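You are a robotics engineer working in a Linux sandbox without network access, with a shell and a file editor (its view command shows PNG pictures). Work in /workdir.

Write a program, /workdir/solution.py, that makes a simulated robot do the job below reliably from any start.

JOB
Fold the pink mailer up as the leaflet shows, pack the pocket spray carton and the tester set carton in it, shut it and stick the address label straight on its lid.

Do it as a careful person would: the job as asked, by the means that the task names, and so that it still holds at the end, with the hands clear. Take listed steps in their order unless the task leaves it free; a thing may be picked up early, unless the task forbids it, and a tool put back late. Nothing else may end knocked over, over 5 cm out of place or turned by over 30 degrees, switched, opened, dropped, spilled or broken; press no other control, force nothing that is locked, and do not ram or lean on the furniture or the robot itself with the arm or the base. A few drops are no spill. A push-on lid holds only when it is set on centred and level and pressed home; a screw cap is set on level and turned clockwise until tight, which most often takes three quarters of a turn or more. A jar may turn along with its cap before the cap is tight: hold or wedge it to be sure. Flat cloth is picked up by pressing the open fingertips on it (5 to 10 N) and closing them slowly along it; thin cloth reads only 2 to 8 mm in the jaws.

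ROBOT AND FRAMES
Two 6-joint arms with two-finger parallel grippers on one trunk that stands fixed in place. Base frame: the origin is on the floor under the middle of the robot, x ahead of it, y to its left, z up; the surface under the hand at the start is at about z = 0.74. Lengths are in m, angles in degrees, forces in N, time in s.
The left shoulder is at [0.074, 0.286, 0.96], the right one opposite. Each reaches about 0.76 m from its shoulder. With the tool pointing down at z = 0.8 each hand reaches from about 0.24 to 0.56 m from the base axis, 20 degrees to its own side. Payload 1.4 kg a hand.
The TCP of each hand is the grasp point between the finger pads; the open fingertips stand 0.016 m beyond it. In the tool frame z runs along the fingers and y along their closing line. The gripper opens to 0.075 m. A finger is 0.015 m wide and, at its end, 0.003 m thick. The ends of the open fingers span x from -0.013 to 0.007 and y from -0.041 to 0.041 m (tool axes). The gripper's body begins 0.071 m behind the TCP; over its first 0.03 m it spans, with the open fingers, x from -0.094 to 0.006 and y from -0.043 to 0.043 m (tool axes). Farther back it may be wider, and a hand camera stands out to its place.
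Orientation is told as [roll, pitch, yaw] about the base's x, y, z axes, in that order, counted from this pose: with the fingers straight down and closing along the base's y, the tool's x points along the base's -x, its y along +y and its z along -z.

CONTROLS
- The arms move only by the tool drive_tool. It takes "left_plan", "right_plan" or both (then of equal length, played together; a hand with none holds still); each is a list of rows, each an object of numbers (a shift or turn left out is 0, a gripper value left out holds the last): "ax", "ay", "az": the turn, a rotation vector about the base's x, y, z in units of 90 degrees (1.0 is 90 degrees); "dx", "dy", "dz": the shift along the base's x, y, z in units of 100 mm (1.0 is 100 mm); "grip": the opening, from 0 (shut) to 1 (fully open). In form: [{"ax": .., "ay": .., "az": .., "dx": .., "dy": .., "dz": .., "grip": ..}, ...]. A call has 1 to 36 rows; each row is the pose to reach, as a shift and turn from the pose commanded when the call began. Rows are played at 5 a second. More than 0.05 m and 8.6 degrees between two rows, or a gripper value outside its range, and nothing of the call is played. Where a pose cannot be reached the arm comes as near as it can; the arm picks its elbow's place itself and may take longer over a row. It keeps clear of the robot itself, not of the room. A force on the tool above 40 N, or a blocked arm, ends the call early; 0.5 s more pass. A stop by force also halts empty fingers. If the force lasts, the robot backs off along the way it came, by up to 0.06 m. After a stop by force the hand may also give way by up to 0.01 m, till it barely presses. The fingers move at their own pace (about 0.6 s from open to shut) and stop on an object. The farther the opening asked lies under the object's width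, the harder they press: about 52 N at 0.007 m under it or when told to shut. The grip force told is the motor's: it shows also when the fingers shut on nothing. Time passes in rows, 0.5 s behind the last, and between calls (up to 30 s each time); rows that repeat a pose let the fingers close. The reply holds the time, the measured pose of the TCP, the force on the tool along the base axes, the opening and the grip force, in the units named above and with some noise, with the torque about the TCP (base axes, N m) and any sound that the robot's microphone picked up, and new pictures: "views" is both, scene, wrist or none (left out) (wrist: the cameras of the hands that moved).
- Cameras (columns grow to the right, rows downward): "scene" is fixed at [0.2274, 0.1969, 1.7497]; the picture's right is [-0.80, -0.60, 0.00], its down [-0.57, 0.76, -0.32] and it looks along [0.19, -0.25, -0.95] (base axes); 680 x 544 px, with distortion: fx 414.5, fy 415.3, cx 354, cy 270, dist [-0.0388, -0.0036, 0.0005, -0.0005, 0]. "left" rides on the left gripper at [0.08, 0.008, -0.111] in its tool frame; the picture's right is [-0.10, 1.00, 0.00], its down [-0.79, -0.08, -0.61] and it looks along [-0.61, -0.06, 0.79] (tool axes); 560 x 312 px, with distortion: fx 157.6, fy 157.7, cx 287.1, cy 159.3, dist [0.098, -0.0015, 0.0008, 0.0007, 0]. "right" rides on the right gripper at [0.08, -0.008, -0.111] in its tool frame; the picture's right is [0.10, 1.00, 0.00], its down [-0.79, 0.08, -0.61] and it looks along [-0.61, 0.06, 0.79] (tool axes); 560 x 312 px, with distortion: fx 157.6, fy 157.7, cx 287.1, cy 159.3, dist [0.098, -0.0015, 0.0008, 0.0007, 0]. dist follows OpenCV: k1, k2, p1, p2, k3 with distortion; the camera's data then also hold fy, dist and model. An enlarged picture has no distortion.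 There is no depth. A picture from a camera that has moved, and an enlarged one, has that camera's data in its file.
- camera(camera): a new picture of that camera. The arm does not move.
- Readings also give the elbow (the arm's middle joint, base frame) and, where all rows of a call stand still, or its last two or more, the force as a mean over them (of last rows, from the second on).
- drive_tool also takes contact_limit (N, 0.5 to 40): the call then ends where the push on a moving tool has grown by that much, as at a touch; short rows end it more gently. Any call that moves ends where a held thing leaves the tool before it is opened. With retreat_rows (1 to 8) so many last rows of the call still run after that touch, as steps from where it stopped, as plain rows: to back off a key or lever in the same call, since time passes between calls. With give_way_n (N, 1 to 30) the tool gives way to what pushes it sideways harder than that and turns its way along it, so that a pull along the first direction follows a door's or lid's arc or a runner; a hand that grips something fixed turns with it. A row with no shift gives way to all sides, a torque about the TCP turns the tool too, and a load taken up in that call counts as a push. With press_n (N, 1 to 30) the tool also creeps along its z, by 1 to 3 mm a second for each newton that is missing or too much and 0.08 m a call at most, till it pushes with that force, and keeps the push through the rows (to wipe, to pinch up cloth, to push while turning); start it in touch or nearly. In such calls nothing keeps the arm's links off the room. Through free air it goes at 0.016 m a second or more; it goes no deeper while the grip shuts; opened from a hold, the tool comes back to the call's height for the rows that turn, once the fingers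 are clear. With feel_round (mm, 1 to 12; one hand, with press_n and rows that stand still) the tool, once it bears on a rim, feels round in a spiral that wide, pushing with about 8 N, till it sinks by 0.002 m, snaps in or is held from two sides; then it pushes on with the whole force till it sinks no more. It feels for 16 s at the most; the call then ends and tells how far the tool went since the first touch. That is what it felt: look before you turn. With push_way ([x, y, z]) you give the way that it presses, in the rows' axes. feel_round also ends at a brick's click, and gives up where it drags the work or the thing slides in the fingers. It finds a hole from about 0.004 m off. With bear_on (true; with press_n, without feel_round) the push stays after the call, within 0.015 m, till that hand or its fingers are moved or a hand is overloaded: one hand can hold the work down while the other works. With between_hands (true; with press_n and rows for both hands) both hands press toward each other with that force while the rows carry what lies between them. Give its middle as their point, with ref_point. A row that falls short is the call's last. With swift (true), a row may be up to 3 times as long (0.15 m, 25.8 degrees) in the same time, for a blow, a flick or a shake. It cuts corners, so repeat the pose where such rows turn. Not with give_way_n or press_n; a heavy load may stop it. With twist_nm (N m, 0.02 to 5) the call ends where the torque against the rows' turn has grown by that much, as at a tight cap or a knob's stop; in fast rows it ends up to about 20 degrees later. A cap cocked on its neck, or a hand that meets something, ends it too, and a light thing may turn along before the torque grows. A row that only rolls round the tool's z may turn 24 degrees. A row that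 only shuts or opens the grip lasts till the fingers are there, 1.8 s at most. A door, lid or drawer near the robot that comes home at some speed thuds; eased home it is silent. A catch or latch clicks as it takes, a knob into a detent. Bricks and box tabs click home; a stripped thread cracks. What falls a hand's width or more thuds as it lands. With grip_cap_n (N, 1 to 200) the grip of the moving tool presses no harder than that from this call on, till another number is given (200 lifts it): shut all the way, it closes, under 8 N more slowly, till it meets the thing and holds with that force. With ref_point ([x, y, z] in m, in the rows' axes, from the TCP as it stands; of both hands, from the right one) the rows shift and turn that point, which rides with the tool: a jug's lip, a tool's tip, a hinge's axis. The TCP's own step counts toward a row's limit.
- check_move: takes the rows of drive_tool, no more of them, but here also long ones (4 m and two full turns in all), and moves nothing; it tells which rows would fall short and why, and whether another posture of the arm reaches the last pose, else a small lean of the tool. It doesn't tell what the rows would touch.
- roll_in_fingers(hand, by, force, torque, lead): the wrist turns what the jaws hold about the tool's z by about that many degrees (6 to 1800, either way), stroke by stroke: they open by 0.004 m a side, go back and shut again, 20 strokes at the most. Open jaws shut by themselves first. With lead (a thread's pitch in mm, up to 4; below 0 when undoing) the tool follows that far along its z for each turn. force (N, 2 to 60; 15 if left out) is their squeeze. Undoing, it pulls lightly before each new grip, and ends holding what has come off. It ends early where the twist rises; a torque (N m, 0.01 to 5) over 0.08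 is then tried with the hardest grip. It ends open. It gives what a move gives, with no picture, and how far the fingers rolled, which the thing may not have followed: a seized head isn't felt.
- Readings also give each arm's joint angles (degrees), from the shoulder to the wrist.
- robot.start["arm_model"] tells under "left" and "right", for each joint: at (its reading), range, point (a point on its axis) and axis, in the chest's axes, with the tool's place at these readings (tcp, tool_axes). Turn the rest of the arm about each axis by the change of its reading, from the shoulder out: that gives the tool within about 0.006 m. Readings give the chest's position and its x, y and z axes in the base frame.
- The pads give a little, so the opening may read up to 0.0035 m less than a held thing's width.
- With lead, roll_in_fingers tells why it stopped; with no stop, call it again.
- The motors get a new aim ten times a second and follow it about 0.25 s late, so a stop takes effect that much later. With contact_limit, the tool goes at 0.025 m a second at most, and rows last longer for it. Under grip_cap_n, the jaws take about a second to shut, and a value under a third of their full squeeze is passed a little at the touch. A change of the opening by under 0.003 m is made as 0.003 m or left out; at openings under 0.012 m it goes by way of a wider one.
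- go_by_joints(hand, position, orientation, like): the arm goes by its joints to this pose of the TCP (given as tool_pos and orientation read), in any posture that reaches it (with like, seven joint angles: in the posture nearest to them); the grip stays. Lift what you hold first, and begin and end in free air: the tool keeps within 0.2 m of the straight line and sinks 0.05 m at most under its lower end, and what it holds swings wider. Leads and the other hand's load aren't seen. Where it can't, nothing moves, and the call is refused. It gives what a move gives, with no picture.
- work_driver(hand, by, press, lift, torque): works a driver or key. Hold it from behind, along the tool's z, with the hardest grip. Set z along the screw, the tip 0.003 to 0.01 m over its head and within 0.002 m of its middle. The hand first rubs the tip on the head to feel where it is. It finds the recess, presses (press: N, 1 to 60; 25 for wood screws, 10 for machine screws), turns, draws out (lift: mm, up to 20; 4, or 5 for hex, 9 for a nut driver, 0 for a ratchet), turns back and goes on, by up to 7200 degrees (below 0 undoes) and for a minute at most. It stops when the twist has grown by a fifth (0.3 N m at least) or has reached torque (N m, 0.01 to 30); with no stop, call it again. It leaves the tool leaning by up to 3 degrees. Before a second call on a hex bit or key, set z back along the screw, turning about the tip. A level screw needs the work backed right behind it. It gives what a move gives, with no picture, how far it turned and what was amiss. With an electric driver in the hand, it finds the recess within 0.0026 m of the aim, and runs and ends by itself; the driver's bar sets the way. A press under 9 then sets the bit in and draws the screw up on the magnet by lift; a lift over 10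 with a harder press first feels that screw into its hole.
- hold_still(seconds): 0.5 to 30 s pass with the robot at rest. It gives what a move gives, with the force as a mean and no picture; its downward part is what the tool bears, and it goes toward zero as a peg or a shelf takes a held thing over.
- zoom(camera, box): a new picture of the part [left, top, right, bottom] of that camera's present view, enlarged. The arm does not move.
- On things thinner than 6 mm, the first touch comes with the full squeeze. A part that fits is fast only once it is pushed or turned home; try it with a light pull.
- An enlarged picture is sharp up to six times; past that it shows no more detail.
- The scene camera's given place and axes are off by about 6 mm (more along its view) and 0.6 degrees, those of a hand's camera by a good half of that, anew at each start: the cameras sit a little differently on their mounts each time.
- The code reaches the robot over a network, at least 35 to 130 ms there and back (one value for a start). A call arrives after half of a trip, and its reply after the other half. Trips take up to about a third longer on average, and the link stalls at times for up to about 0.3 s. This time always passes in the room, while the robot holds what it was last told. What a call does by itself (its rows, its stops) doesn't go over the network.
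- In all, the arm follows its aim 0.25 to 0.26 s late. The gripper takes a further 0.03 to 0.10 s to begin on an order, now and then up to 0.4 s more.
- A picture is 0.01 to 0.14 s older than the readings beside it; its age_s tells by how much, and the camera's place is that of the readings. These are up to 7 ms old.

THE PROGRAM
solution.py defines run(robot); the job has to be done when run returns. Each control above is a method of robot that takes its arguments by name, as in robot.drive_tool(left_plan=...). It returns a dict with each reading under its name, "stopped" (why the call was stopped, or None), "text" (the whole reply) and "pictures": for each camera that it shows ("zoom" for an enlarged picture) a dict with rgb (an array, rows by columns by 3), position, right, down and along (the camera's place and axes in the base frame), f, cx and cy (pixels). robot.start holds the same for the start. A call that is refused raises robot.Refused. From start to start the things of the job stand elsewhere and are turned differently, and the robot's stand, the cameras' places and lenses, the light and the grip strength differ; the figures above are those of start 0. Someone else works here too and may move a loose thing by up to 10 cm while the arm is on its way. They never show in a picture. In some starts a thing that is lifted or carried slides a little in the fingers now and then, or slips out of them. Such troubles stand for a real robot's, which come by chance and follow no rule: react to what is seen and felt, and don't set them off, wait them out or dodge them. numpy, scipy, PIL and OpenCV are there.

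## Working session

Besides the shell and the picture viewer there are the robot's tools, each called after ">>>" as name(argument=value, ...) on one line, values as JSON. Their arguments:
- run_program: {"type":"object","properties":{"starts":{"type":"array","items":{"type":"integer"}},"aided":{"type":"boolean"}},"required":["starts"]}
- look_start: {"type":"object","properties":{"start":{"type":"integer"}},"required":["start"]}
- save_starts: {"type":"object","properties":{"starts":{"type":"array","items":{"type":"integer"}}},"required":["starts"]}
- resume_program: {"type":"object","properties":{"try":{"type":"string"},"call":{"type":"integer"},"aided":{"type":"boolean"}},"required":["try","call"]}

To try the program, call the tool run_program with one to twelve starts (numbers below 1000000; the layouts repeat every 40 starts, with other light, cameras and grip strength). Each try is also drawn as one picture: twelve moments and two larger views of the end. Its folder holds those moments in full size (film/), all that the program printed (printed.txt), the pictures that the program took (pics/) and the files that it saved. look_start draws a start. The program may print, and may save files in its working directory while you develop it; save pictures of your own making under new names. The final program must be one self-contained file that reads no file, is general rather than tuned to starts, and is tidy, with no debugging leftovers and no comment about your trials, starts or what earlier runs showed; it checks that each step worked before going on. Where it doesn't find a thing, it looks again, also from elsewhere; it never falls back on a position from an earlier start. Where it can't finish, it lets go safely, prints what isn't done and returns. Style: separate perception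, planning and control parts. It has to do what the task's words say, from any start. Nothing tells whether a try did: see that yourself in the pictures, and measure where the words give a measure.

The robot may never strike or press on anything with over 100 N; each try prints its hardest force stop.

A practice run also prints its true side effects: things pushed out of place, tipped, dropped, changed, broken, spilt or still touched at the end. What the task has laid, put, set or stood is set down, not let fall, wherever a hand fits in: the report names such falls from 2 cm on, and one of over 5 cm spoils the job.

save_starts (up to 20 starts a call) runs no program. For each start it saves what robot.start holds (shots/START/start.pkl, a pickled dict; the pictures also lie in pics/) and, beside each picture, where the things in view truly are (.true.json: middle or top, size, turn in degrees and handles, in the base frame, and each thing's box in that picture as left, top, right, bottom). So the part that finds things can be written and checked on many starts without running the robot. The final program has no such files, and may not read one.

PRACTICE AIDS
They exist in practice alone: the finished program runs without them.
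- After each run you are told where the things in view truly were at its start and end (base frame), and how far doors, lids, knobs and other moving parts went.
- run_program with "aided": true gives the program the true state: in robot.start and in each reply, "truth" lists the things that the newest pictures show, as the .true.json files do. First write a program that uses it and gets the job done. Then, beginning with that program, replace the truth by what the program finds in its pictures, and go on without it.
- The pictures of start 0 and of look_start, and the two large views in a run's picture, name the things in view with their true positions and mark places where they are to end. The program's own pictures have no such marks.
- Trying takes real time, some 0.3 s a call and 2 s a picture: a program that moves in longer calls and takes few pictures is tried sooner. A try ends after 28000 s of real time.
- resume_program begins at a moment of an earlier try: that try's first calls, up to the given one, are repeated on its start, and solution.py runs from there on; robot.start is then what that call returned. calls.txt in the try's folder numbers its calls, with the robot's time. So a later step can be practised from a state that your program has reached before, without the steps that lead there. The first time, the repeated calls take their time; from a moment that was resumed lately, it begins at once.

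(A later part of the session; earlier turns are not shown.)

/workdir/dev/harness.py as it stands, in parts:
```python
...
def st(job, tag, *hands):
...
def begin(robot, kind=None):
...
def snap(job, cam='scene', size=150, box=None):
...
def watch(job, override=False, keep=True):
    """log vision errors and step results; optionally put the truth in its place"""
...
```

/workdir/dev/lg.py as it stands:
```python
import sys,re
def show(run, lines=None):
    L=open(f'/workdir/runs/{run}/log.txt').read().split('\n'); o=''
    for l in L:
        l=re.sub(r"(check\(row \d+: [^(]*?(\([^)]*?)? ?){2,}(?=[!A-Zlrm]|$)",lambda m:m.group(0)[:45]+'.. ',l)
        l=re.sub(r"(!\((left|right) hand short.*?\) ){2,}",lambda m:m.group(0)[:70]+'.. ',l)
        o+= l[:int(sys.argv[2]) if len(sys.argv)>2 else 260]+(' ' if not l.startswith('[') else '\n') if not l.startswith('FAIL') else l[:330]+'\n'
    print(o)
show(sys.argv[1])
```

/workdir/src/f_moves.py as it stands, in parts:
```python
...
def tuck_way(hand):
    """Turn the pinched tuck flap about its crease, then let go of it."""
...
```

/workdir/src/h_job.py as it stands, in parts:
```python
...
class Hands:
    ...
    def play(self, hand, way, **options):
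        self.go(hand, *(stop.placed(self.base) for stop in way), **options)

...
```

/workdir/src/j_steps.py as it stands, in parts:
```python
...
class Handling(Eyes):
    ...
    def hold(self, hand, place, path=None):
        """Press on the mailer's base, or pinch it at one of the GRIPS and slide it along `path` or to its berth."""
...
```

```bash
cd /workdir && python dev/lg.py 134_start6 200 | tail -22; cat dev/x2.py; ls dev
```

```text
calibrate  put_aside spray la<2,-2,-0> sp<-1,1,2> te<-2,1,0> la<2,-2,-0> sp<-1,5,0> MOVED sp<-2,6,-0> sp<-6,4,-0>  put_aside tester te<-5,7,-0> te<-8,10,1>  lay_out_blank(399,-12,1)  calibrate  [s3 145]
raise_back_wall r<-3,-2,0> l<-0,0,-0> m<-1,-0,0 B84/80> B=80 L=5 [s4 176]
raise_front_wall l<1,-2,0> r<-2,-2,-0 B94/85> m<-3,-1,-1 B90/74 F84/85> B=74 F=85 [s5 216]
bring l front(405,90,-90) l<0,-0,-1>  [s6 231]
fold_ears r l<-3,-2,-1> r<-0,-2,0> m<-0,-2,0 fe+85/85> l<-3,-1,-0> r<-1,-2,0> m<1,-1,-0 be+90/85> m<0,-2,-0 fe+85/85> B=84 be+=85 fe+=85 L=6 [s7 280]
roll_side_wall r r<0,-2,-0> m<2,2,-1 o+90/90> be+=89 fe+=89 i+=98 o+=90 t+=81 [s8 302]
lock_side_wall r r<2,-1,-1> !(heard: click) B=88 F=88 i+=93 t+=86 [s9 312]
bring r front(405,-15,-90) r<2,-1,0>  [s10 326]
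fold_ears l l<-0,-1,-1> m<-0,-1,-1 fe-85/81> l<-1,-1,-1> m<-1,-2,-1 be-90/86> m<-1,-2,-1 fe-85/81> be-=86 fe-=81 [s11 356]
roll_side_wall l l<-1,-2,-1> !!STOP@368(stopped in row 29 (left hand): the held thing left the tool; the comma) !(heard: click) m<-3,-0,1 o-90/90> be-=89 fe-=89 i-=96 o-=90 t-=83 [s12 379]
lock_side_wall l B=89 [s13 381]
pack spray l<-2,-2,0> sp<-1,5,-0> sp<0,2,1> L=4 [s14 407]
pack tester l<-2,0,0> te<-1,5,-0> te<0,1,0>  [s15 429]
bring r tuck(360,-45,-90) r<3,-3,0> MOVED r<5,-2,-0> L=5 T=-3 [s16 449]
fold_wing l l<1,-1,0> m<-0,-1,0 w-95/102> w-=102 [s17 464]
fold_wing r l<-1,-2,0> r<3,-4,-0 w-114/102> m<4,-4,-0 w+105/99> L=3 w+=99 [s18 490]
FAIL fold_tuck l: the tuck flap does not stay bent m<-2,1,1 w-111/101 T25/11> B=91 L=21 T=11
fold_tuck l CLEAR@497(the tuck flap does not stay bent) l<-2,-1,0 w-112/101 w+112/99 T27/11> m<-2,-0,0 L12/24 w-112/101 T45/4> L=24 T=4 [s19 518]
FAIL shut_lid l: the lid does not stay shut l<-1,-1,-0 w-113/101 T17/4> m<-2,-0,0 L40/55 w-90/101 w+90/99 T90/2> L=55 T=2
FAIL shut_lid l: the lid does not stay shut CLEAR@534(the lid does not stay shut) l<-3,-2,1 T55/2> m<-2,-0,0 L40/52 w-90/101 w+90/99 T90/-24> F=91 i+=94 L=52 t+=85 T=-24
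FAIL shut_lid l: the lid does not stay shut CLEAR@555(the lid does not stay shut) l<-2,-2,-0 L43/52 T55/-24> m<-2,-1,1 L30/49 w-90/101 w+90/99 T90/-24> L=49
GAVE UP in step 20: the lid does not stay shut END t=1150 i+95 i-96 L49 t+84 t-83 T-24 sp(1,24,-0)z11 te(-1,26,-0)z29 la(333,40,28)z75 {'name': 'address label', 'centre': [0.449, -0.347, 0.815], 'size': [0.06, 0.08, 0.0], 'yaw': -73.0, 'tilt': 0, 'foot_top_z': [0.815, 0.816]}  
def run(robot):
    job = begin(robot); watch(job); OPT['stop'] = True
    job.hold('right', 'base')
    hinge, edge = Hinge('back'), TUCK_END - HALF_V
    def pad(radius, angle, inward, outward=0.0, onward=0.0, gap=40, **more):
        return touch(hinge.at(radius, angle), stance('left', inward, facing=LID_LEFT), gap, gap / 2,
                     push=hinge.ray(angle) * outward + hinge.ray(angle + 90) * onward, **{'speed': 50, **more})
    def height():
        job.rig.robot.camera(camera='left'); b, l, t = (KNOWN.get(k, 0) for k in ('back', 'lid', 'tuck'))
        return 58.5 * sind(b) + 99.7 * sind(b + l) + 53 * sind(b + l + t)
    def engage(l0, f=-7):
        o = pad(edge + 9, 0, l0, speed=LANDING)
        return [o.moved(UP * 14), o, pad(edge + 9, 0, l0, 0, -7), pad(edge, 0, l0, -11, -7, speed=20), pad(edge, 0, l0, f)]
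    def early(l0): return engage(l0) + [pad(edge, 2, l0, -6, 1), pad(edge, 2.5, 30, -6, 1), pad(edge, 10, 50, -5, 1)]
    def late(l0): return engage(l0) + [pad(edge, 6, l0, -6, 1), pad(edge, 10, l0 + 6, -6, 1), pad(edge - 2, 11, 40, -5, 1)]
    V = dict(a20=[(6, 6), (14, 2), (20, -2)], a26=[(6, 6), (14, 2), (26, -8)], b26=[(6, 8), (14, 8), (26, 8)], c26=[(6, 2), (14, -6), (26, -18)])
    res = {k: '' for k in V}; arm = job.rig['left']
    for rep in range(3):
      for name, lifts in V.items():
        job.look('left'); res[name] += f' | {height():.1f}'
        job.work('left', engage(8) + [pad(edge, a, l, -6, 1, speed=70) for a, l in lifts]); res[name] += f' up{height():.0f}' + '({back:.0f},{lid:.0f},{tuck:.0f})'.format(**KNOWN)
        job.play('left', [pad(edge + 16, *lifts[-1], rest=1)]); res[name] += f' rest{height():.1f}'
        spot = pad(edge - 20, 0, 6, gap=0); job.play('left', [spot.moved(UP * 85), spot.but(push=UP * -4, rest=6), spot.moved(UP * 15)])
    for k in res: print(k, res[k])
dry.py
e1.py
e2.py
ed.py
env.py
harness.py
lay.py
lg.py
lib0.py
mk.py
mont.py
off.py
rect.py
state.py
vb.py
vb2.py
vb3.py
x1.py
x2.py
x3.py
x4.py
x5.py
x6.py
x7.py
```

```bash
cd /workdir && cat dev/harness.py dev/mk.py dev/x1.py
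```

```text
import pickle, time, sys
np.set_printoptions(precision=1, suppress=True, linewidth=220)
OUT = []; LAST = {}; KNOWN = {}; SEEN = {}; OPT = dict(split=(), quiet=False)
NAMES = {'pink mailer ' + k: v for k, v in {'front wall': 'front', 'back wall': 'back', 'lid': 'lid', 'tuck flap': 'tuck', **{f'{s} {a}': b + m for s, m in (('left', '-'), ('right', '+')) for a, b in (('front ear', 'front ear'), ('back ear', 'back ear'), ('outer wall', 'outer'), ('wall top', 'top'), ('inner wall', 'inner'), ('lid wing', 'wing'))}}.items()}
SHORT = {'front': 'F', 'back': 'B', 'lid': 'L', 'tuck': 'T', **{a + m: b + m for m in '+-' for a, b in (('front ear', 'fe'), ('back ear', 'be'), ('outer', 'o'), ('top', 't'), ('inner', 'i'), ('wing', 'w'))}}
def log(line, show=False):
    open('log.txt', 'a').write(line + '\n')
    if show or OPT.get('verbose'): print(line)
def note(*a):
    print(*[round(float(x), 2) if isinstance(x, (float, np.floating)) else x for x in a])
def absorb(t):
    if t is None: return
    LAST['truth'] = t = t['things'] if isinstance(t, dict) else t
    SEEN.update({x['name']: x for x in t}); KNOWN.update({NAMES[x['name']]: x['now'] for x in t if x['name'] in NAMES})
def angles(every=False):
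    was = LAST.setdefault('shown', {}); o = []
    for k, v in sorted(KNOWN.items()):
        if abs(v - was.get(k, 0)) >= 1.5 or (every and abs(v) > 1.5): o.append(f'{SHORT[k]}={v:.0f}'); was[k] = v
    return ' '.join(o)
def true_place(name):
    t = SEEN[name]; return LAST.get('gauge', np.eye(4)) @ flat_pose(t['centre'][0] * 1000, t['centre'][1] * 1000, t['yaw'])
def true_base(): return true_place('pink mailer')
class Spy:
    def __init__(s, robot): s.robot = robot; s.start = robot.start; s.Refused = robot.Refused; s.n = 0; absorb(robot.start.get('truth'))
    def __getattr__(s, name):
        def call(**kw):
            r = getattr(s.robot, name)(**kw); s.n += 1
            absorb(r.get('truth') or None)
            if 'time_s' in r: LAST['t'] = r['time_s']
            ex = [l for l in r['text'].split('\n') if l and not l.startswith(('left_', 'right_', 'chest', 'time_s', 'left joints', 'right joints', 'truth', 'stops so far'))]
            if r.get('stopped'): OUT.append(f'!!STOP@{s.n + (STATE["call"] if STATE else 0)}(' + r['stopped'][:70] + ')')
            elif name == 'check_move':
                if 'short' in r['text']: OUT.append('check(' + r['text'][r['text'].find('(') + 1:][:40] + f' {missed_by(r["text"])})'); open('checks.txt', 'a').write(r['text'] + '\n')
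            elif ex and name not in ('camera', 'zoom'): OUT.append('!(' + ';'.join(e.replace('out of reach, approached as far as the arm can', 'short')[:70] for e in ex) + ')')
            return r
        return call
def st(job, tag, *hands):
    aided = LAST.get('truth') is not None
    if aided: [job.rig.robot.camera(camera=c) for c in (*hands[:1], 'scene')]
    base = np.eye(4) if job.base is None else job.base; inv = inverse(base); out = ''
    def I(v): return '[' + ' '.join(str(int(round(x))) for x in v) + ']'
    for h in hands:
        a = job.rig[h]; out += f' {h[0]}{I(apply(inv, a.tip))} lag{I(inv[:3,:3] @ a.lag)} F{I(inv[:3,:3] @ a.load)} g{a.gap:.0f}'
    if aided and 'pink mailer' in SEEN and job.base is not None:
        m = SEEN['pink mailer']; out += f' box{I(apply(inv, true_base()[:3, 3] + UP * (m["centre"][2] * 1000 - 741)))}y{wrap(yaw_of(true_base()) - yaw_of(base)):.0f}' + (f't{m["tilt"]}' if m['tilt'] else '')
    print(f'{tag}:{out} {angles()}')
def save(job, name):
    r = job.rig
    d = dict(arms={h: dict(sag=r[h].sag, offsets=r[h].offsets, mount=r[h].mount, command=r[h].command, aim=(r[h].aim.tool, r[h].aim.gap, r[h].aim.push)) for h in HANDS},
             known=KNOWN, seen=SEEN, scene_error=r.scene_error, scene_place=r.scene_place, call=r.robot.n + (STATE['call'] if STATE else 0),
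             heard='click' * ('click' in r.heard), gains=r.gains, table=job.table and vars(job.table),
             job={k: v for k, v in job.__dict__.items() if k not in ('rig', 'survey', 'scene', 'table', 'overviews', 'label_grip') and not callable(v)})
    if job.label_grip: g = job.label_grip; d['grip'] = (g.slope, g.askew, g.flip)
    pickle.dump(d, open(name + '.pkl', 'wb')); log(f"[{name} {d['call']}]")
def trace(job, *names):
    """print the state after these methods; ways of steps named in OPT['split'] stop by stop"""
    for name in names:
        def wrapped(*a, _f=getattr(job, name), _n=name, **k):
            hands = [h for h in a[:1] if isinstance(h, str) and h in HANDS]
            if _n == 'let_go' and a[0] not in job.holds: return
            try: return _f(*a, **k)
            finally: st(job, ' '.join([_n] + [x for x in a[1:] if isinstance(x, str)]), *hands)
        setattr(job, name, wrapped)
def slowly(job, hand, way, marks=None, tag=''):
    job.travel(hand, way[0].placed(job.base))
    for k, s in enumerate(way[1:], 1):
        job.play(hand, [s])
        if (marks is None and s.rest) or (marks and k in marks) or k == len(way) - 1: st(job, f'{tag}{k}', hand)
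def begin(robot, kind=None):
    spy = Spy(robot)
    if STATE:
        spy.start = dict(spy.hold_still(seconds=0.5)); spy.start['pictures'] = {'scene': spy.camera(camera='scene')['pictures']['scene']}
    job = (kind or globals().get('Job', Eyes))(spy)
    if STATE:
        for h in HANDS: job.rig[h].__dict__.update(STATE['arms'][h]); job.rig[h].aim = Stop(*job.rig[h].aim)
        job.rig.scene_error = STATE['scene_error']; job.rig.gains = STATE['gains']; job.rig.heard = STATE.get('heard', ''); job.__dict__.update(STATE['job']); job.overviews = []
        if 'grip' in STATE: job.label_grip = LabelGrip(*STATE['grip'])
        if STATE['table']: job.table = Table.__new__(Table); job.table.__dict__.update(STATE['table'])
        KNOWN.update(STATE.get('known', {})); SEEN.update(STATE.get('seen', {}))
        LAST['gauge'] = getattr(job, 'gauge', np.eye(4)); angles()
    job.scene = job.rig.placed('scene', spy.start['pictures']['scene'])
    return job
SNAPS = []
def snap(job, cam='scene', size=150, box=None):
    if cam == 'scene': v = job.rig.view('scene', job.scene.box_round(apply(job.base, [(a * size, b * size, c) for a in (-1, 1) for b in (-1, 1) for c in (0, 100)])))
    else: v = job.rig.view(cam, box)
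    h = 270; SNAPS.append(cv2.resize(v.rgb, (v.rgb.shape[1] * h // v.rgb.shape[0], h), interpolation=cv2.INTER_AREA))
    rows, row = [], []
    for im in SNAPS:
        if sum(i.shape[1] for i in row) + im.shape[1] > 1100: rows.append(row); row = []
        row.append(im)
    rows = [np.hstack(r) for r in rows + [row]]; w = max(r.shape[1] for r in rows)
    cv2.imwrite('snaps.png', np.vstack([np.pad(r, ((0, 0), (0, w - r.shape[1]), (0, 0))) for r in rows])[..., ::-1])
    return v
def set_gauge(job):
    job.rig.view('scene'); LAST['gauge'] = np.eye(4); job.gauge = LAST['gauge'] = job.base @ inverse(true_base())
TRUE_NAMES = dict(spray='pocket spray carton', tester='tester set carton', label='address label')
def cheat(job):
    job.rig.view('scene'); job.base = true_base(); job.folds.update(KNOWN)
def errors(job):
    for k, n in TRUE_NAMES.items():
        if k in job.places and n in SEEN: t = true_place(n); print(k, job.places[k][:2, 3], 'err', (job.places[k] - t)[:2, 3], round(wrap(yaw_of(job.places[k]) - yaw_of(t), 180 + 180 * (k == 'label'))), end='; ')
    print()

def P(b): return f'({b[0,3]:.0f},{b[1,3]:.0f},{yaw_of(b):.0f})'
def verr(job, names=()):
    if LAST.get('truth') is None or 'pink mailer' not in SEEN: return ''
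    e = inverse(true_base()) @ job.base
    return f'<{e[0,3]:.0f},{e[1,3]:.0f},{yaw_of(e):.0f}' + ''.join(f' {SHORT[k]}{v:.0f}/{KNOWN[k]:.0f}' for k, v in job.folds.items() if k in KNOWN and (k in names or abs(v - KNOWN[k]) > (14 if k[:3] in ('top', 'inn') else 8))) + '>'
def watch(job, override=False, keep=True):
    """log vision errors and step results; optionally put the truth in its place"""
    aided = LAST.get('truth') is not None; last = []; out = OUT; G = globals()
    def calls(): return job.rig.robot.n + (STATE['call'] if STATE else 0)
    def flush(show=False):
        o = []
        for x in out:
            x = x.replace("the arm would meet the robot's bo", 'BO').replace('the arm would meet the other arm', 'OTHER')
            key = re.sub(r'row \d+', '', x)[:22]
            if not (o and x[:1] in 'c!' and key == o[-1][0]): o.append((key, x))
        log(' '.join(x for _, x in o), show); out.clear()
    def wrap_method(name, f): g = getattr(job, name); setattr(job, name, lambda *a, **k: f(g, *a, **k))
    def mview(g, *a, **k):
        v = g(*a, **k); last[:] = [v]; LAST['before'] = (job.base, dict(job.folds)); return v
    def dump(tag, v=None, **more):
        v = v or (last and last[0])
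        if aided: job.rig.robot.camera(camera='scene')
        if not (keep and v): return
        pickle.dump(dict(tag=tag, rgb=v.rgb, frame=v.frame, focal=v.focal, centre=v.centre, dist=v.distortion, clear=v.clear, hand=v.hand, gains=job.rig.gains[v.hand or 'scene'], before=LAST.get('before'),
                         got=(job.base, dict(job.folds)), base=true_base() if aided else job.base, folds=dict(KNOWN), **more), open(f'view{calls():04d}.pkl', 'wb'))
    def look(g, hand):
        try: r = g(hand)
        except Failure as e: out.append('LOST'); dump(('look',)); raise
        dump(('look',)); out.append(hand[0] + verr(job))
        if override: job.base = true_base(); job.folds.update(KNOWN)
        return MAILER, job.base, job.folds
    def measure(g, hand, creases, angles, *a):
        g(hand, creases, angles, *a); dump(('measure', creases, angles)); out.append('m' + (verr(job, creases[:1]) or f'{job.folds[creases[0]]:.0f}'))
        if override: job.base = true_base(); job.folds.update(KNOWN)
    def thing_error(name, place):
        if aided and TRUE_NAMES[name] in SEEN:
            e = inverse(true_place(TRUE_NAMES[name])) @ place; out.append(f'{name[:2]}<{e[0,3]:.0f},{e[1,3]:.0f},{wrap(yaw_of(e), 180):.0f}>')
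    def look_at(g, name): r = g(name); thing_error(name, r[1]); return r
    def look_at_lid(g): r = g(); thing_error('label', r[1]); out.append('on' + P(inverse(job.base) @ r[1])); return r
    def find_things(g):
        g()
        for n in SHAPES: thing_error(n, job.places[n])
    def stand_clear(g):
        if sys.exc_info()[0] is Failure:
            out.append(f'CLEAR@{calls()}({sys.exc_info()[1]})')
            if OPT.get('snap_fail', True) and len(SNAPS) < 12 and job.base is not None: snap(job)
        g()
    def insist(g, step, *a, **k):
        def logged(*a):
            tag = ' '.join([step.__name__] + [x[0] if x in HANDS else x for x in a if isinstance(x, str)])
            try: r = step(*a)
            except Failure as e:
                out.insert(0, f'FAIL {tag}: {e}'); out.append(angles()); flush(True)
                if OPT.get('stop'): snap(job); raise SystemExit
                raise
            if step.__name__ == 'calibrate' and aided: set_gauge(job)
            out.insert(0, tag + (P(job.base) if step.__name__ in ('lay_out_blank', 'bring') else '')); out.append(angles()); flush(); return r
        return g(logged, *a, **k)
    for n, f in dict(mailer_view=mview, look=look, measure=measure, look_at=look_at, look_at_lid=look_at_lid, find_things=find_things, insist=insist, stand_clear=stand_clear).items(): wrap_method(n, f)
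    moved = G['was_moved']
    def was_moved(views, shape, base, folds={}):
        r = moved(views, shape, base, folds)
        if r: out.append('MOVED'); dump(('moved', shape.colour), views[0], place=base)
        return r and not override
    G['was_moved'] = was_moved
    return out
def verdict(job):
    if LAST.get('truth') is None: return
    for c in ('left', 'right', 'scene'): job.rig.robot.camera(camera=c)
    inv = inverse(true_base()); o = f't={LAST["t"]:.0f} ' + ' '.join(f'{SHORT[k]}{v:.0f}' for k, v in sorted(KNOWN.items()) if abs(v - 90) > 4 and k[:4] != 'wing')
    for k, n in TRUE_NAMES.items():
        if n in SEEN: o += f' {k[:2]}{P(inv @ true_place(n))}z{SEEN[n]["centre"][2] * 1000 - 740:.0f}'
    log('END ' + o, True)
PHASES = ['get_ready', 'fold_walls', 'fold_sides', 'pack_cartons', 'shut', 'label']
def phases(job, last=99):
    """run the job from the saved step on, saving after each step, up to step `last`"""
    count = [0, 0]; job.done = getattr(job, 'done', 0); insist = job.insist
    def counted(step, *a, **k):
        if count[1]: return insist(step, *a, **k)
        count[0] += 1
        if count[0] <= job.done: return
        if count[0] > last: raise SystemExit
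        if count[0] == job.done + 1 and count[0] > 14 and STATE and STATE['job']['done'] == job.done: job.folds = dict(keep)
        count[1] = 1; insist(step, *a, **k); count[1] = 0; job.done = count[0]
        if count[0] >= 3 and OPT.get('save', True): save(job, f's{count[0]}')
    job.insist = counted; keep = dict(job.folds)
    if job.done: job.find_things = lambda: None
    try:
        for p in PHASES: getattr(job, p)()
    except Failure as e: log(f'GAVE UP in step {count[0]}: {e}', True)
    except SystemExit: return
    job.stand_clear(); verdict(job)
"""mk.py experiment.py [run/state]: build a practice solution.py"""
import sys, glob, pickle, base64
src = ''.join(open(f).read() for f in sorted(glob.glob('/workdir/src/*.py')))
src += open('/workdir/dev/harness.py').read()
if len(sys.argv) > 2:
    raw = open(f'/workdir/runs/{sys.argv[2]}.pkl', 'rb').read(); print('resume at call', pickle.loads(raw)['call'])
    src += f'import base64\nSTATE = pickle.loads(base64.b64decode({base64.b64encode(raw)!r}))\n'
else: src += 'STATE = None\n'
src += open(sys.argv[1]).read()
compile(src, 'solution.py', 'exec'); open('/workdir/solution.py', 'w').write(src)
def run(robot):
    job = begin(robot); watch(job); phases(job); snap(job, size=110)
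    if 'address label' in SEEN: log(str(SEEN['address label']))
```

```bash
cd /workdir && cat src/g_ctrl.py
```

```text
# ============================================================== control

ROWS_PER_SECOND = 5
ROWS_PER_CALL = 36
JOINT_STIFFNESS = vec(80, 80, 80, 10, 10, 10)
JOINT_FRICTION = vec(0.3, 0.5, 0.35, 0.25, 0.15, 0.08)
UNSEEN_GIVE = 0.1
MOST_GIVE = 15
MOST_LAG = 102
TURN_SPEED = 36
SHORTFALL = 0.035
NO_BALLS = np.zeros((0, 4))


def missed_by(text):
    return max(map(float, re.findall(r'short by ([\d.]+) m', text)), default=0)


class Arm:
    """One arm: what its motors read, what it was told, and how far both are from the truth."""

    def __init__(self, hand):
        self.hand = hand
        self.offsets = np.zeros(6)
        self.mount = np.zeros(6)
        self.sag = np.zeros(6)
        self.cargo = NO_BALLS
        self.reading = self.joints = self.gap = self.command = self.aim = None
        self.command_guessed = False

    def balls(self, gap):
        """The balls in tool axes that fill the hand and what it carries."""
        return np.vstack([hand_balls(gap), self.cargo])

    def update(self, reply):
        hand = self.hand
        angles = Rotation.from_euler('xyz', reply[hand + '_orientation'], degrees=True)
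        self.reading = pose(vec(*reply[hand + '_tool_pos']) * 1000, angles.as_matrix() @ DOWN)
        self.gap, self.joints = reply[hand + '_finger_gap'] * 1000, reply[hand + '_joint angles']

    def relax(self):
        """Take the measured pose as the commanded one, as the robot does after a stop."""
        self.command, self.command_guessed = self.reading, False
        self.aim = Stop(self.tool, self.aim.gap if self.aim else min(self.gap, FULL_GAP))

    def fall_short(self, by):
        """The robot has held its command back by so many millimetres, but does not tell which way."""
        shift, swing = (self.command - self.reading)[:3, 3], turn_of((self.command @ inverse(self.reading))[:3, :3])
        part = max(0, 1 - by / max(np.linalg.norm(shift), 1))
        self.command = pose(self.reading[:3, 3] + shift * part, turn(swing * part) @ self.reading[:3, :3])
        self.aim, self.command_guessed = Stop(self.tool, self.aim.gap), True

    def recalibrate(self, offsets, mount):
        self.offsets, self.mount = offsets, mount
        self.aim = Stop(self.shifted(self.command, offsets - self.sag), self.aim.gap)

    def learn_sag(self, rate=0.6):
        """In free air, what the joints lag behind their aim is made up for from now on."""
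        if joint_room(self.hand, self.reading) > 2:
            self.sag = np.clip(self.sag + rate * self.give, -2, 2)

    def shifted(self, tool, offsets):
        joints = joints_for(self.hand, tool)
        return tool_pose(self.hand, joints + offsets) @ inverse(tool_pose(self.hand, joints)) @ tool

    @property
    def give(self):
        """How far the joints lie behind their command because of a load."""
        return joints_for(self.hand, self.command) - joints_for(self.hand, self.reading) - self.sag

    @property
    def tool(self):
        return self.shifted(self.reading, self.offsets - UNSEEN_GIVE * self.give)

    @property
    def tip(self):
        return apply(self.tool, TIP)

    @property
    def lag(self):
        """How far the fingertips are from where they were sent."""
        return apply(self.aim.tool, TIP) - self.tip

    @property
    def load(self):
        """The force that the fingertips exert, from how far the soft joints give way."""
        torques = JOINT_STIFFNESS * np.radians(self.give)
        slopes = tip_slopes(self.hand, joints_for(self.hand, self.reading)) / JOINT_FRICTION
        return np.linalg.lstsq(slopes.T, torques / JOINT_FRICTION, rcond=None)[0]

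    def push_for(self, shift):
        """The added force that moves the fingertips by `shift` under an unchanged load."""
        slopes = tip_slopes(self.hand, joints_for(self.hand, self.reading))
        return np.linalg.solve(slopes / JOINT_STIFFNESS @ slopes.T, shift / 1000)

    def command_for(self, stop):
        joints, give = joints_for(self.hand, stop.tool), 0
        if stop.push.any():
            slopes = tip_slopes(self.hand, joints)
            give = np.degrees(stop.push @ slopes / JOINT_STIFFNESS) * (1 + UNSEEN_GIVE)
            lag = 1000 * np.linalg.norm(slopes @ np.radians(give))
            give /= max(1, np.linalg.norm(give) / MOST_GIVE, lag / MOST_LAG)
        return self.shifted(stop.tool, nearest_in_range(self.hand, joints + give + self.sag - self.offsets) - joints)

    def legs(self, stops, least=None):
        """For each stop, the stops that lead there, one for each row and no fewer than `least` says."""
        here, legs = self.aim, []
        for stop, fewest in zip(stops, least or [1] * len(stops)):
            rows = []
            there = stop.but(tool=here.tool if stop.tool is None else stop.tool,
                             gap=here.gap if stop.gap is None else stop.gap)
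            start, end = apply(here.tool, TIP), apply(there.tool, TIP)
            swing = turn_of(there.tool[:3, :3] @ here.tool[:3, :3].T)
            first, last = self.command_for(here), self.command_for(there)
            count = int(np.ceil(max(
                ROWS_PER_SECOND * np.linalg.norm(end - start) / there.speed,
                ROWS_PER_SECOND * np.linalg.norm(swing) / TURN_SPEED,
                np.linalg.norm(there.push - here.push) / 3,
                np.linalg.norm((last - first)[:3, 3]) / 42,
                np.linalg.norm(turn_of(last[:3, :3] @ first[:3, :3].T)) / 7.8, fewest) - 0.01))
            for part in np.arange(1, count + 1) / count:
                rows.append(Stop(
                    tip_at(start + (end - start) * part, turn(swing * part) @ here.tool[:3, :3]),
                    here.gap + (there.gap - here.gap) * part,
                    here.push + (there.push - here.push) * part))
            legs.append(rows + rows[-1:] * round(there.rest * ROWS_PER_SECOND))
            here = there
        return legs

    def plan(self, rows):
        """The rows as drive_tool takes them."""
        keys = ('dx', 'dy', 'dz', 'ax', 'ay', 'az', 'grip')
        plan, swing = [], vec(0, 0, 0)
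        for row in rows:
            command = self.command_for(row)
            before, swing = swing, turn_of(command[:3, :3] @ self.command[:3, :3].T)
            if np.linalg.norm(swing - before) > 180:
                swing = swing - 360 * unit(swing)
            values = *(command - self.command)[:3, 3] / 100, *swing / 90, np.clip(row.gap / FULL_GAP, 0, 1)
            plan.append(dict(zip(keys, map(float, values))))
        return plan


class Rig:
    """Both arms and the cameras, in true millimetres."""

    def __init__(self, robot):
        self.robot = robot
        self.arms = {hand: Arm(hand) for hand in HANDS}
        self.scene_place = vec(*robot.start['pictures']['scene']['position']) * 1000
        self.scene_error = np.eye(4)
        self.gains = {camera: white_balance(picture['rgb'])
                      for camera, picture in robot.start['pictures'].items()}
        self.heard = ''
        self.take(robot.start)
        for arm in self.arms.values():
            arm.relax()

    def __getitem__(self, hand):
        return self.arms[hand]

    def take(self, reply):
        for hand, arm in self.arms.items():
            if hand + '_tool_pos' in reply:
                arm.update(reply)
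        self.heard += reply['text']
        return reply

    def move(self, ways, in_step=False, resumes=6, **options):
        """Play each hand's stops, `in_step` stop by stop; False if that was cut short."""
        least = None
        if in_step:
            least = [max(map(len, pair)) for pair in zip(*(self[hand].legs(ways[hand]) for hand in HANDS))]
        rows = {hand: sum(self[hand].legs(stops, least), []) for hand, stops in ways.items()}
        count = max(map(len, rows.values()))
        rows = {hand: way + way[-1:] * (count - len(way)) for hand, way in rows.items()}
        for first in range(0, count, ROWS_PER_CALL):
            plans = {hand + '_plan': self[hand].plan(way[first:first + ROWS_PER_CALL])
                     for hand, way in rows.items()}
            try:
                reply = self.take(self.robot.drive_tool(**plans, **options))
            except self.robot.Refused:
                return False
            text, stopped = reply['text'], reply['stopped']
            cut = re.search(r'(?:stopped in|the arm can:) row (\d+)', stopped or text)
            played = min(count, first + (int(cut[1]) if cut else ROWS_PER_CALL))
            for hand, way in rows.items():
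                self[hand].aim, self[hand].command = way[played - 1], self[hand].command_for(way[played - 1])
            if cut or stopped:
                rest = {hand: rows.get(hand, [])[played:] or [arm.aim] for hand, arm in self.arms.items()}
                short = missed_by(text)
                for hand, arm in self.arms.items():
                    if stopped:
                        arm.relax()
                    elif hand + ' hand out of reach' in text:
                        arm.fall_short(short * 1000)
                if not stopped and played == count:
                    return short < SHORTFALL
                harmless = 'held thing left' in stopped if stopped else short < SHORTFALL
                return harmless and resumes > 0 and self.move(rest, resumes=resumes - 1, **options)
        return True

    def confirm_command(self, hand):
        """In free air, give a command that is only guessed at outright."""
        arm = self[hand]
        if arm.command_guessed:
            angles = Rotation.from_matrix(arm.command[:3, :3] @ DOWN.T).as_euler('xyz', degrees=True)
            with suppress(self.robot.Refused):
                self.take(self.robot.go_by_joints(hand=hand, position=(arm.command[:3, 3] / 1000).tolist(),
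                                                  orientation=angles.tolist(), like=list(arm.joints)))
                arm.command_guessed = False

    def would_miss(self, hand, stops):
        """By how many metres the robot would keep the hand from these stops."""
        picked = stops[::-(len(stops) // ROWS_PER_CALL + 1)][::-1]
        try:
            text = self.robot.check_move(**{hand + '_plan': self[hand].plan(picked)})['text']
        except self.robot.Refused:
            return 0.001
        return max(0.001, missed_by(text)) if 'fall short' in text else 0

    def view(self, camera, box=None):
        """A new picture, placed where its camera truly is as far as that is known."""
        if box is None:
            picture = self.robot.camera(camera=camera)['pictures'][camera]
        else:
            picture = self.robot.zoom(camera=camera, box=[int(b) for b in box])['pictures']['zoom']
        return self.placed(camera, picture)

    def placed(self, camera, picture):
        view = View(picture, self.gains[camera])
        if camera == 'scene':
            view.frame = self.scene_error @ view.told
        else:
            arm = self[camera]
            view.hand, view.reading, view.gap = camera, arm.reading, arm.gap
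            view.frame = camera_place(view, arm.tool, arm.mount)
        for hand, arm in self.arms.items():
            view.hide_behind(*whole_arm_balls(hand, arm.tool, arm.balls(arm.gap)))
        return view

    def place_again(self, view):
        """Put an earlier picture where the newest calibration says that it was taken."""
        if view.hand:
            arm = self[view.hand]
            view.frame = camera_place(view, arm.shifted(view.reading, arm.offsets), arm.mount)
        else:
            view.frame = self.scene_error @ view.told
```

```bash
cd /workdir && cat > dev/x2.py <<'E'
def run(robot):
    job = begin(robot); watch(job); OPT['stop'] = True
    hand = 'left'
    print(job.holds)
    job.hold(hand, 'tuck'); st(job, 'held', hand)
    for k, s in enumerate(tuck_way(hand)):
        job.play(hand, [s])
        if k in (2, 4, 6, 8, 9, 11, 13): st(job, str(k), hand)
        if k in (4, 9): snap(job, size=110)
E
python dev/mk.py dev/x2.py 134_start6/s18
```

```text
resume at call 490
```

>>> resume_program(try="134_start6", call=490, aided=true)

```text
start 6: the program ran to its end; ended at 956 s after 35 calls; force stops 0; side effects: none; picture: runs/135_start6/film.png
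truly, at the start (base frame, m): pink mailer middle [0.34, 0.003, 0.741], turned -76.0 degrees; pocket spray carton middle [0.274, 0.252, 0.749], turned 51.0 degrees; pink mailer inside top [0.344, 0.004, 0.743], turned -76.0 degrees; tester set carton middle [0.448, 0.224, 0.748], turned 4.0 degrees; address label middle [0.449, -0.347, 0.815], turned -73.0 degrees; pink mailer left wall top middle [0.305, 0.147, 0.741], turned to 0.0 degrees (shut 90.0, open 0.0); pink mailer left inner wall middle [0.297, 0.177, 0.741], turned to 0.0 degrees (shut 90.0, open 0.0); pink mailer left outer wall middle [0.312, 0.116, 0.741], turned to -0.0 degrees (shut 90.0, open 0.0); pink mailer left front ear middle [0.238, 0.087, 0.741], turned to -0.0 degrees (shut 90.0, open 0.0); pink mailer left back ear middle [0.391, 0.125, 0.741], turned to 0.0 degrees (shut 90.0, open 0.0); pink mailer right front ear middle [0.289, -0.12, 0.741], turned to 0.0 degrees (shut 90.0, open 0.0); pink mailer front wall middle [0.263, -0.017, 0.741], turned to 0.0 degrees (shut 90.0, open 0.0); pink mailer left lid wing middle [0.472, 0.137, 0.741], turned to 0.0 degrees (shut 90.0, open 0.0); pink mailer right outer wall middle [0.368, -0.111, 0.741], turned to 0.0 degrees (shut 90.0, open 0.0); pink mailer back wall middle [0.419, 0.022, 0.741], turned to -0.0 degrees (shut 90.0, open 0.0); pink mailer right wall top middle [0.376, -0.142, 0.741], turned to -0.0 degrees (shut 90.0, open 0.0)
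truly, at the end (base frame, m): pink mailer middle [0.429, -0.046, 0.741], turned -91.0 degrees; pocket spray carton middle [0.424, -0.048, 0.751], turned -90.0 degrees; pink mailer inside top [0.433, -0.046, 0.742], turned -91.0 degrees; tester set carton middle [0.417, -0.046, 0.769], turned -91.0 degrees; address label middle [0.449, -0.347, 0.815], turned -73.0 degrees; pink mailer tuck flap middle [0.435, -0.047, 0.917], turned to 17.2 degrees (shut 90.0, open 0.0); pink mailer left lid wing middle [0.445, 0.026, 0.842], turned to 101.4 degrees (shut 90.0, open 0.0); pink mailer lid middle [0.464, -0.047, 0.848], turned to 15.6 degrees (shut 90.0, open 0.0); pink mailer left wall top middle [0.43, 0.038, 0.8], turned to 83.3 degrees (shut 90.0, open 0.0); pink mailer left inner wall middle [0.43, 0.035, 0.772], turned to 96.0 degrees (shut 90.0, open 0.0); pink mailer left outer wall middle [0.43, 0.041, 0.771], turned to 89.6 degrees (shut 90.0, open 0.0); pink mailer front wall middle [0.377, -0.046, 0.77], turned to 89.6 degrees (shut 90.0, open 0.0); pink mailer right lid wing middle [0.442, -0.121, 0.842], turned to 99.0 degrees (shut 90.0, open 0.0); pink mailer back wall middle [0.479, -0.047, 0.771], turned to 91.3 degrees (shut 90.0, open 0.0); pink mailer right wall top middle [0.427, -0.131, 0.8], turned to 85.7 degrees (shut 90.0, open 0.0); pink mailer right front ear middle [0.398, -0.13, 0.769], turned to 89.4 degrees (shut 90.0, open 0.0)
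truly, parts that move: pink mailer left wall top turns from 90 (shut) to 0 (open) degrees: 0 at the start, 0 to 83.3 on the way, 83.3 at the end; pink mailer left inner wall turns from 90 (shut) to 0 (open) degrees: 0 at the start, 0 to 109.6 on the way, 96 at the end; pink mailer left outer wall turns from 90 (shut) to 0 (open) degrees: -0 at the start, -0 to 89.9 on the way, 89.6 at the end; pink mailer left front ear turns from 90 (shut) to 0 (open) degrees: -0 at the start, -14.3 to 137.5 on the way, 89.4 at the end; pink mailer left back ear turns from 90 (shut) to 0 (open) degrees: 0 at the start, -4.8 to 145.3 on the way, 89.5 at the end; pink mailer right front ear turns from 90 (shut) to 0 (open) degrees: 0 at the start, -14.3 to 143.5 on the way, 89.4 at the end; pink mailer front wall turns from 90 (shut) to 0 (open) degrees: 0 at the start, 0 to 143.1 on the way, 89.6 at the end; pink mailer left lid wing turns from 90 (shut) to 0 (open) degrees: 0 at the start, 0 to 170.7 on the way, 101.4 at the end
{'left': ('tuck', array([ 0.1, -2.2, 59.9]))}
held: l[-40 53 169] lag[-3 -1 0] F[0 0 -5] g2 box[-4 4 0]y0 
2: l[-35 43 168] lag[-3 5 0] F[-1 1 -3] g2 box[0 8 0]y-1 L=9 T=10
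4: l[-31 40 162] lag[-7 5 4] F[-2 -1 0] g2 box[4 27 0]y-2 L=21 T=17
6: l[-32 48 158] lag[-6 4 7] F[-3 -3 1] g2 box[4 44 0]y-2 B=91 L=24 T=28
8: l[-30 64 152] lag[-8 4 8] F[-4 -4 1] g2 box[8 69 0]y-2 L=28 T=34
9: l[-29 71 149] lag[-9 4 8] F[-4 -3 1] g2 box[8 80 0]y-2 L=31
11: l[-36 42 157] lag[-2 1 9] F[-2 -3 1] g2 box[0 60 4]y0t4 L=30 T=14
13: l[-63 6 196] lag[-5 -2 2] F[-4 -5 3] g36 box[-1 60 0]y0 L=16 T=17
```

```bash
cd /workdir && for r in runs/122_* runs/134_*; do echo "== $r"; python dev/lg.py $(basename $r) 170 | grep -E "raise_(back|front)" | cut -c1-200; done
```

```text
== runs/122_start0
FAIL raise_back_wall: the back wall does not stand r<-3,0,0> l<-1,0,-0> CLEAR@144(the fingers missed the card) m<0,-1,-0 B-0/0> 
raise_back_wall CLEAR@158(the back wall does not stand) r<-2,0,0> l<-1,0,-0> m<0,0,0 B80/80> B=80 [s4 195]
raise_front_wall l<2,-2,-0> r<-2,0,0> m<-0,-0,0 F89/87> B=74 F=87 fe+=-10 fe-=-10 [s5 236]
== runs/122_start1
raise_back_wall r<-2,-2,-0> l<-1,0,0> m<0,-0,-0 B79/80> B=80 [s4 156]
raise_front_wall l<3,-3,-0> r<-1,-2,-0> m<-0,0,0 F88/84> B=76 F=84 [s5 197]
== runs/122_start11
raise_back_wall r<-3,1,0> l<-2,-1,0> m<0,-0,-0 B80/81> B=81 [s4 118]
raise_front_wall l<2,-0,0> r<-2,1,1> m<-0,-0,-0 F87/84> B=74 F=84 [s5 157]
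== runs/122_start13
FAIL raise_back_wall: the back wall does not stand r<-2,-1,0> l<0,1,-0> CLEAR@101(the fingers missed the card) m<0,0,-0 B-1/0> 
raise_back_wall CLEAR@115(the back wall does not stand) r<-1,-1,0> l<0,1,-0> m<0,-0,1 B80/80> B=80 [s4 150]
raise_front_wall l<-0,1,0> r<-3,-1,0> m<0,-1,0 F87/84> B=75 F=84 [s5 189]
== runs/122_start2
raise_back_wall r<-4,-1,-0> l<-1,1,0> m<-3,1,-1 B79/80> B=80 [s4 182]
raise_front_wall l<2,-1,-1> r<-3,-2,-0 B79/88> m<-3,-1,0 F88/84> B=73 F=84 [s5 223]
== runs/122_start4
raise_back_wall r<-4,-0,0> l<-3,-1,-0> m<-3,-1,-0 B80/80> B=80 [s4 143]
raise_front_wall l<3,0,0> r<-4,1,0> m<-0,-0,-0 B93/76 F88/85> B=76 F=85 [s5 182]
== runs/134_start1
raise_back_wall r<-2,-1,0> l<-0,0,0> m<-1,1,-1 B82/80> B=80 L=6 [s4 163]
raise_front_wall l<2,-2,-1> r<-3,-0,-0> m<-0,0,-0 F84/85> B=71 F=85 [s5 205]
== runs/134_start14
== runs/134_start16
raise_back_wall r<-5,-1,0> l<-1,-1,-0> m<-0,0,0 B84/81> B=81 L=4 [s4 150]
raise_front_wall l<0,-1,0> r<-5,-0,0> m<-0,-1,0 B85/74 F88/86> B=74 F=86 fe+=-6 fe-=-6 [s5 190]
== runs/134_start17
raise_back_wall r<-5,-0,0> l<-4,-3,0> m<0,-0,0 B84/84> B=84 be+=-4 be-=-4 [s4 185]
raise_front_wall l<1,-2,0> r<-4,1,1> m<0,-0,-0 F85/83> B=76 F=83 [s5 226]
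== runs/134_start18
raise_back_wall r<-2,-4,0> l<-1,1,-0> m<0,-0,-1 B84/80> B=80 L=5 [s4 133]
FAIL raise_front_wall: the front wall does not stand l<1,1,-1> r<-1,-4,-1> m<0,-0,-1 fe--9/0 F-1/0> B=61
FAIL raise_front_wall: the front wall does not stand CLEAR@174(the front wall does not stand) l<1,1,-1> CLEAR@187(the fingers missed the card) m<-0,-1,-0 F-1/0> 
FAIL raise_front_wall: the front wall does not stand CLEAR@199(the front wall does not stand) l<0,1,-0> CLEAR@212(the fingers missed the card) m<0,0,0 F0/0> 
== runs/134_start19
raise_back_wall r<-2,0,-0> l<-2,1,0> m<-2,1,-0 B84/80> B=80 L=6 [s4 131]
raise_front_wall l<1,-1,-0> r<-2,1,0> m<-0,1,-1 B89/72 F86/84> B=72 F=84 [s5 172]
== runs/134_start53
raise_back_wall r<-2,-1,-0> l<-1,-0,-0> m<-1,0,0 B83/81> B=81 L=3 [s4 117]
raise_front_wall l<-2,2,-0> r<-1,-2,-1> m<-1,-1,-0 F88/85> B=73 F=85 [s5 157]
== runs/134_start6
raise_back_wall r<-3,-2,0> l<-0,0,-0> m<-1,-0,0 B84/80> B=80 L=5 [s4 176]
raise_front_wall l<1,-2,0> r<-2,-2,-0 B94/85> m<-3,-1,-1 B90/74 F84/85> B=74 F=85 [s5 216]
```

```bash
cd /workdir && cat src/f_places.py | sed -n 1,135p
```

```text
# ============================================================== planning: places on the table

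FRONT_EARS_SPRUNG = {'front ear+': -15, 'front ear-': -15}
WALLS_UP = {'front': 88, 'back': 82, **FRONT_EARS_SPRUNG}
BASE_CORNERS = PANELS['base'].outline
BEST_SPOT = vec(400, -10)
HANDY_SPOT = vec(380, 280)


def side_folded(hand):
    return {name + MARK[hand]: 90 for name in ('front ear', 'back ear', 'outer', 'top', 'inner')}


TRAY = {'front': 90, 'back': 90, **side_folded('right'), **side_folded('left')}
SHUT = {**TRAY, 'lid': 90, 'tuck': 90, 'wing+': 90, 'wing-': 90}


def thinned(balls, cell=16):
    return balls[np.unique(np.round(balls / cell), axis=0, return_index=True)[1]]


def shortfall(have, want, unit_of_cost):
    return (np.maximum(want - have, 0) / unit_of_cost) ** 2


def crowding(clearance):
    return shortfall(clearance, 22, 5) + shortfall(clearance, 11, 2)


def candidate_places(facing):
    return np.array([flat_pose(x, y, facing + yaw) for yaw in (0, -8, 8, -16, 16)
                     for x in range(315, 511, 15) for y in range(-180, 181, 15)])


class Stage:
    """The room that the mailer in one state and the hands' ways on it take up, in its axes."""

    def __init__(self, facing, folds, ways, carried=BASE_CORNERS):
        self.facing, self.carried, self.tools = facing, carried, {}
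        card = MAILER.points('edge', np.eye(4), folds)
        self.card, self.hands = thinned(np.c_[card, np.zeros(len(card))]), np.zeros((0, 4))
        for hand, way in ways.items():
            self.tools[hand] = np.array([stop.tool for stop in way])
            for stop in way:
                balls = np.vstack([GUARD_BALL, hand_balls(stop.gap)])
                self.hands = np.vstack([self.hands, np.c_[apply(stop.tool, balls[:, :3]), balls[:, 3]]])
        self.hands = thinned(self.hands)
        low = self.hands[(self.hands[:, 3] < GUARD_BALL[3]) & (self.hands[:, 2] - self.hands[:, 3] < 90)]
        self.balls = np.vstack([self.card, low])

    @staticmethod
    def clearance(block, bases, balls):
        return (block.distance(apply(bases, balls[:, :3])) - balls[:, 3]).min(-1, initial=500)

    def costs(self, bases, table, places):
        """How ill each of a stack of poses suits the stage, by cause."""
        costs = {'edge': shortfall(table.inset(apply(bases, self.carried)).min(-1), 12, 4),
                 'back': crowding(self.clearance(table, bases, self.card)),
                 'trunk': shortfall(self.clearance(TRUNK, bases, self.hands), 22, 3)
                 + shortfall(self.clearance(TRUNK, bases, self.card), -15, 12)}
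        for hand, tools in self.tools.items():
            costs[hand] = shortfall(joint_room(hand, bases[:, None] @ tools, 24).min(-1), 12, 2.5)
        for name, place in places.items():
            near = crowding(self.clearance(thing_block(name, place), bases, self.balls))
            costs[name] = np.minimum(near, 14) if name in CARTONS else near
        return costs

    def rating(self, bases, table, places):
        """All costs together, with that of lying far from the middle or turned aside."""
        askew = wrap(np.degrees(np.arctan2(bases[:, 1, 0], bases[:, 0, 0])) - self.facing)
        return (sum(self.costs(bases, table, places).values()) + (askew / 8) ** 2
                + (np.linalg.norm(bases[:, :2, 3] - BEST_SPOT, axis=1) / 70) ** 2)

    def best_place(self, table, places):
        bases = candidate_places(self.facing)
        return bases[self.rating(bases, table, places).argmin()]

    def swept(self, bases):
        """The balls in the room that are low enough to meet a carton."""
        low = self.balls[self.balls[:, 2] - self.balls[:, 3] < 28]
        return thinned(np.c_[apply(bases, low[:, :3]).reshape(-1, 3), np.tile(low[:, 3], len(bases))], 10)


def side_stage(hand):
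    """One hand folds the ears and the double wall on its side while the other holds the mailer."""
    holder, (scoop, lifts) = OTHER[hand], scoop_way(hand)
    holds = holding_way(holder, 'front', WALLS_UP) + holding_way(holder, 'lid', WALLS_UP) * (hand == 'right')
    return Stage(LID_AWAY, {**WALLS_UP, **(side_folded('right') if hand == 'left' else {})}, {
        holder: holds + [holds[-1].moved(UP * lifts[0])],
        hand: ear_way(hand, 'front') + ear_way(hand, 'back') + scoop + roll_way(hand) + click_way(hand)})


def wall_stage():
    holding = [stop.moved((sway, 0, 0)) for stop in hold_down_way('left') for sway in (0, -14)]
    left = sum(prise_way(), []) + back_wall_way() + holding
    return Stage(LID_LEFT, {}, {'left': left, 'right': sum(front_wall_way(), hold_down_way('right'))},
                 np.vstack([BASE_CORNERS * (0.8, 1, 1), (0, TUCK_END + 5, 0)]))


def lid_stage(hand, grip=None):
    """Both hands fold the wings, `hand` shuts the lid and the right one lays the label."""
    ways = {each: holding_way(each, 'tuck', TRAY) + wing_way(each) for each in HANDS}
    ways[hand] += tuck_way(hand) + lid_way(hand, {'tuck': 42})
    if grip:
        ways['right'] += [stop.placed(LABEL_SPOT) for stop in grip.lay_way()]
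    return Stage(LID_AWAY, TRAY, ways)


def plan_label(table, label, bases):
    """The grip that best takes the label and lays it on the mailer at one of these poses.

    Gives the grips with their costs at each pose."""
    options = []
    for flip in (-1, 1):
        for askew in range(-60, 61, 15):
            def taking(slope):
                grip = LabelGrip(slope, askew, flip)
                tools = label @ np.array([stop.tool for stop in grip.take_way()])
                trunk = Room('right', hand_balls(40), []).clearances(tools).min()
                return (shortfall(joint_room('right', tools).min(), 10, 2.5) + shortfall(trunk, 15, 4)
                        + ((slope - 58) / 8) ** 2 + (askew / 25) ** 2), slope

            cost, slope = min(map(taking, range(40, 76, 5)))
            options.append((cost, LabelGrip(slope, askew, flip)))
    rated = []
    for cost, grip in sorted(options, key=lambda option: option[0])[:8]:
        stage = Stage(LID_AWAY, SHUT, {'right': [stop.placed(LABEL_SPOT) for stop in grip.lay_way()]})
        rated.append((grip, cost + sum(stage.costs(bases, table, {'label': label}).values())))
    return rated


def plan_finish(table, label):
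    """Which hand shuts the lid and how the label is gripped, so that one place suits both."""
```

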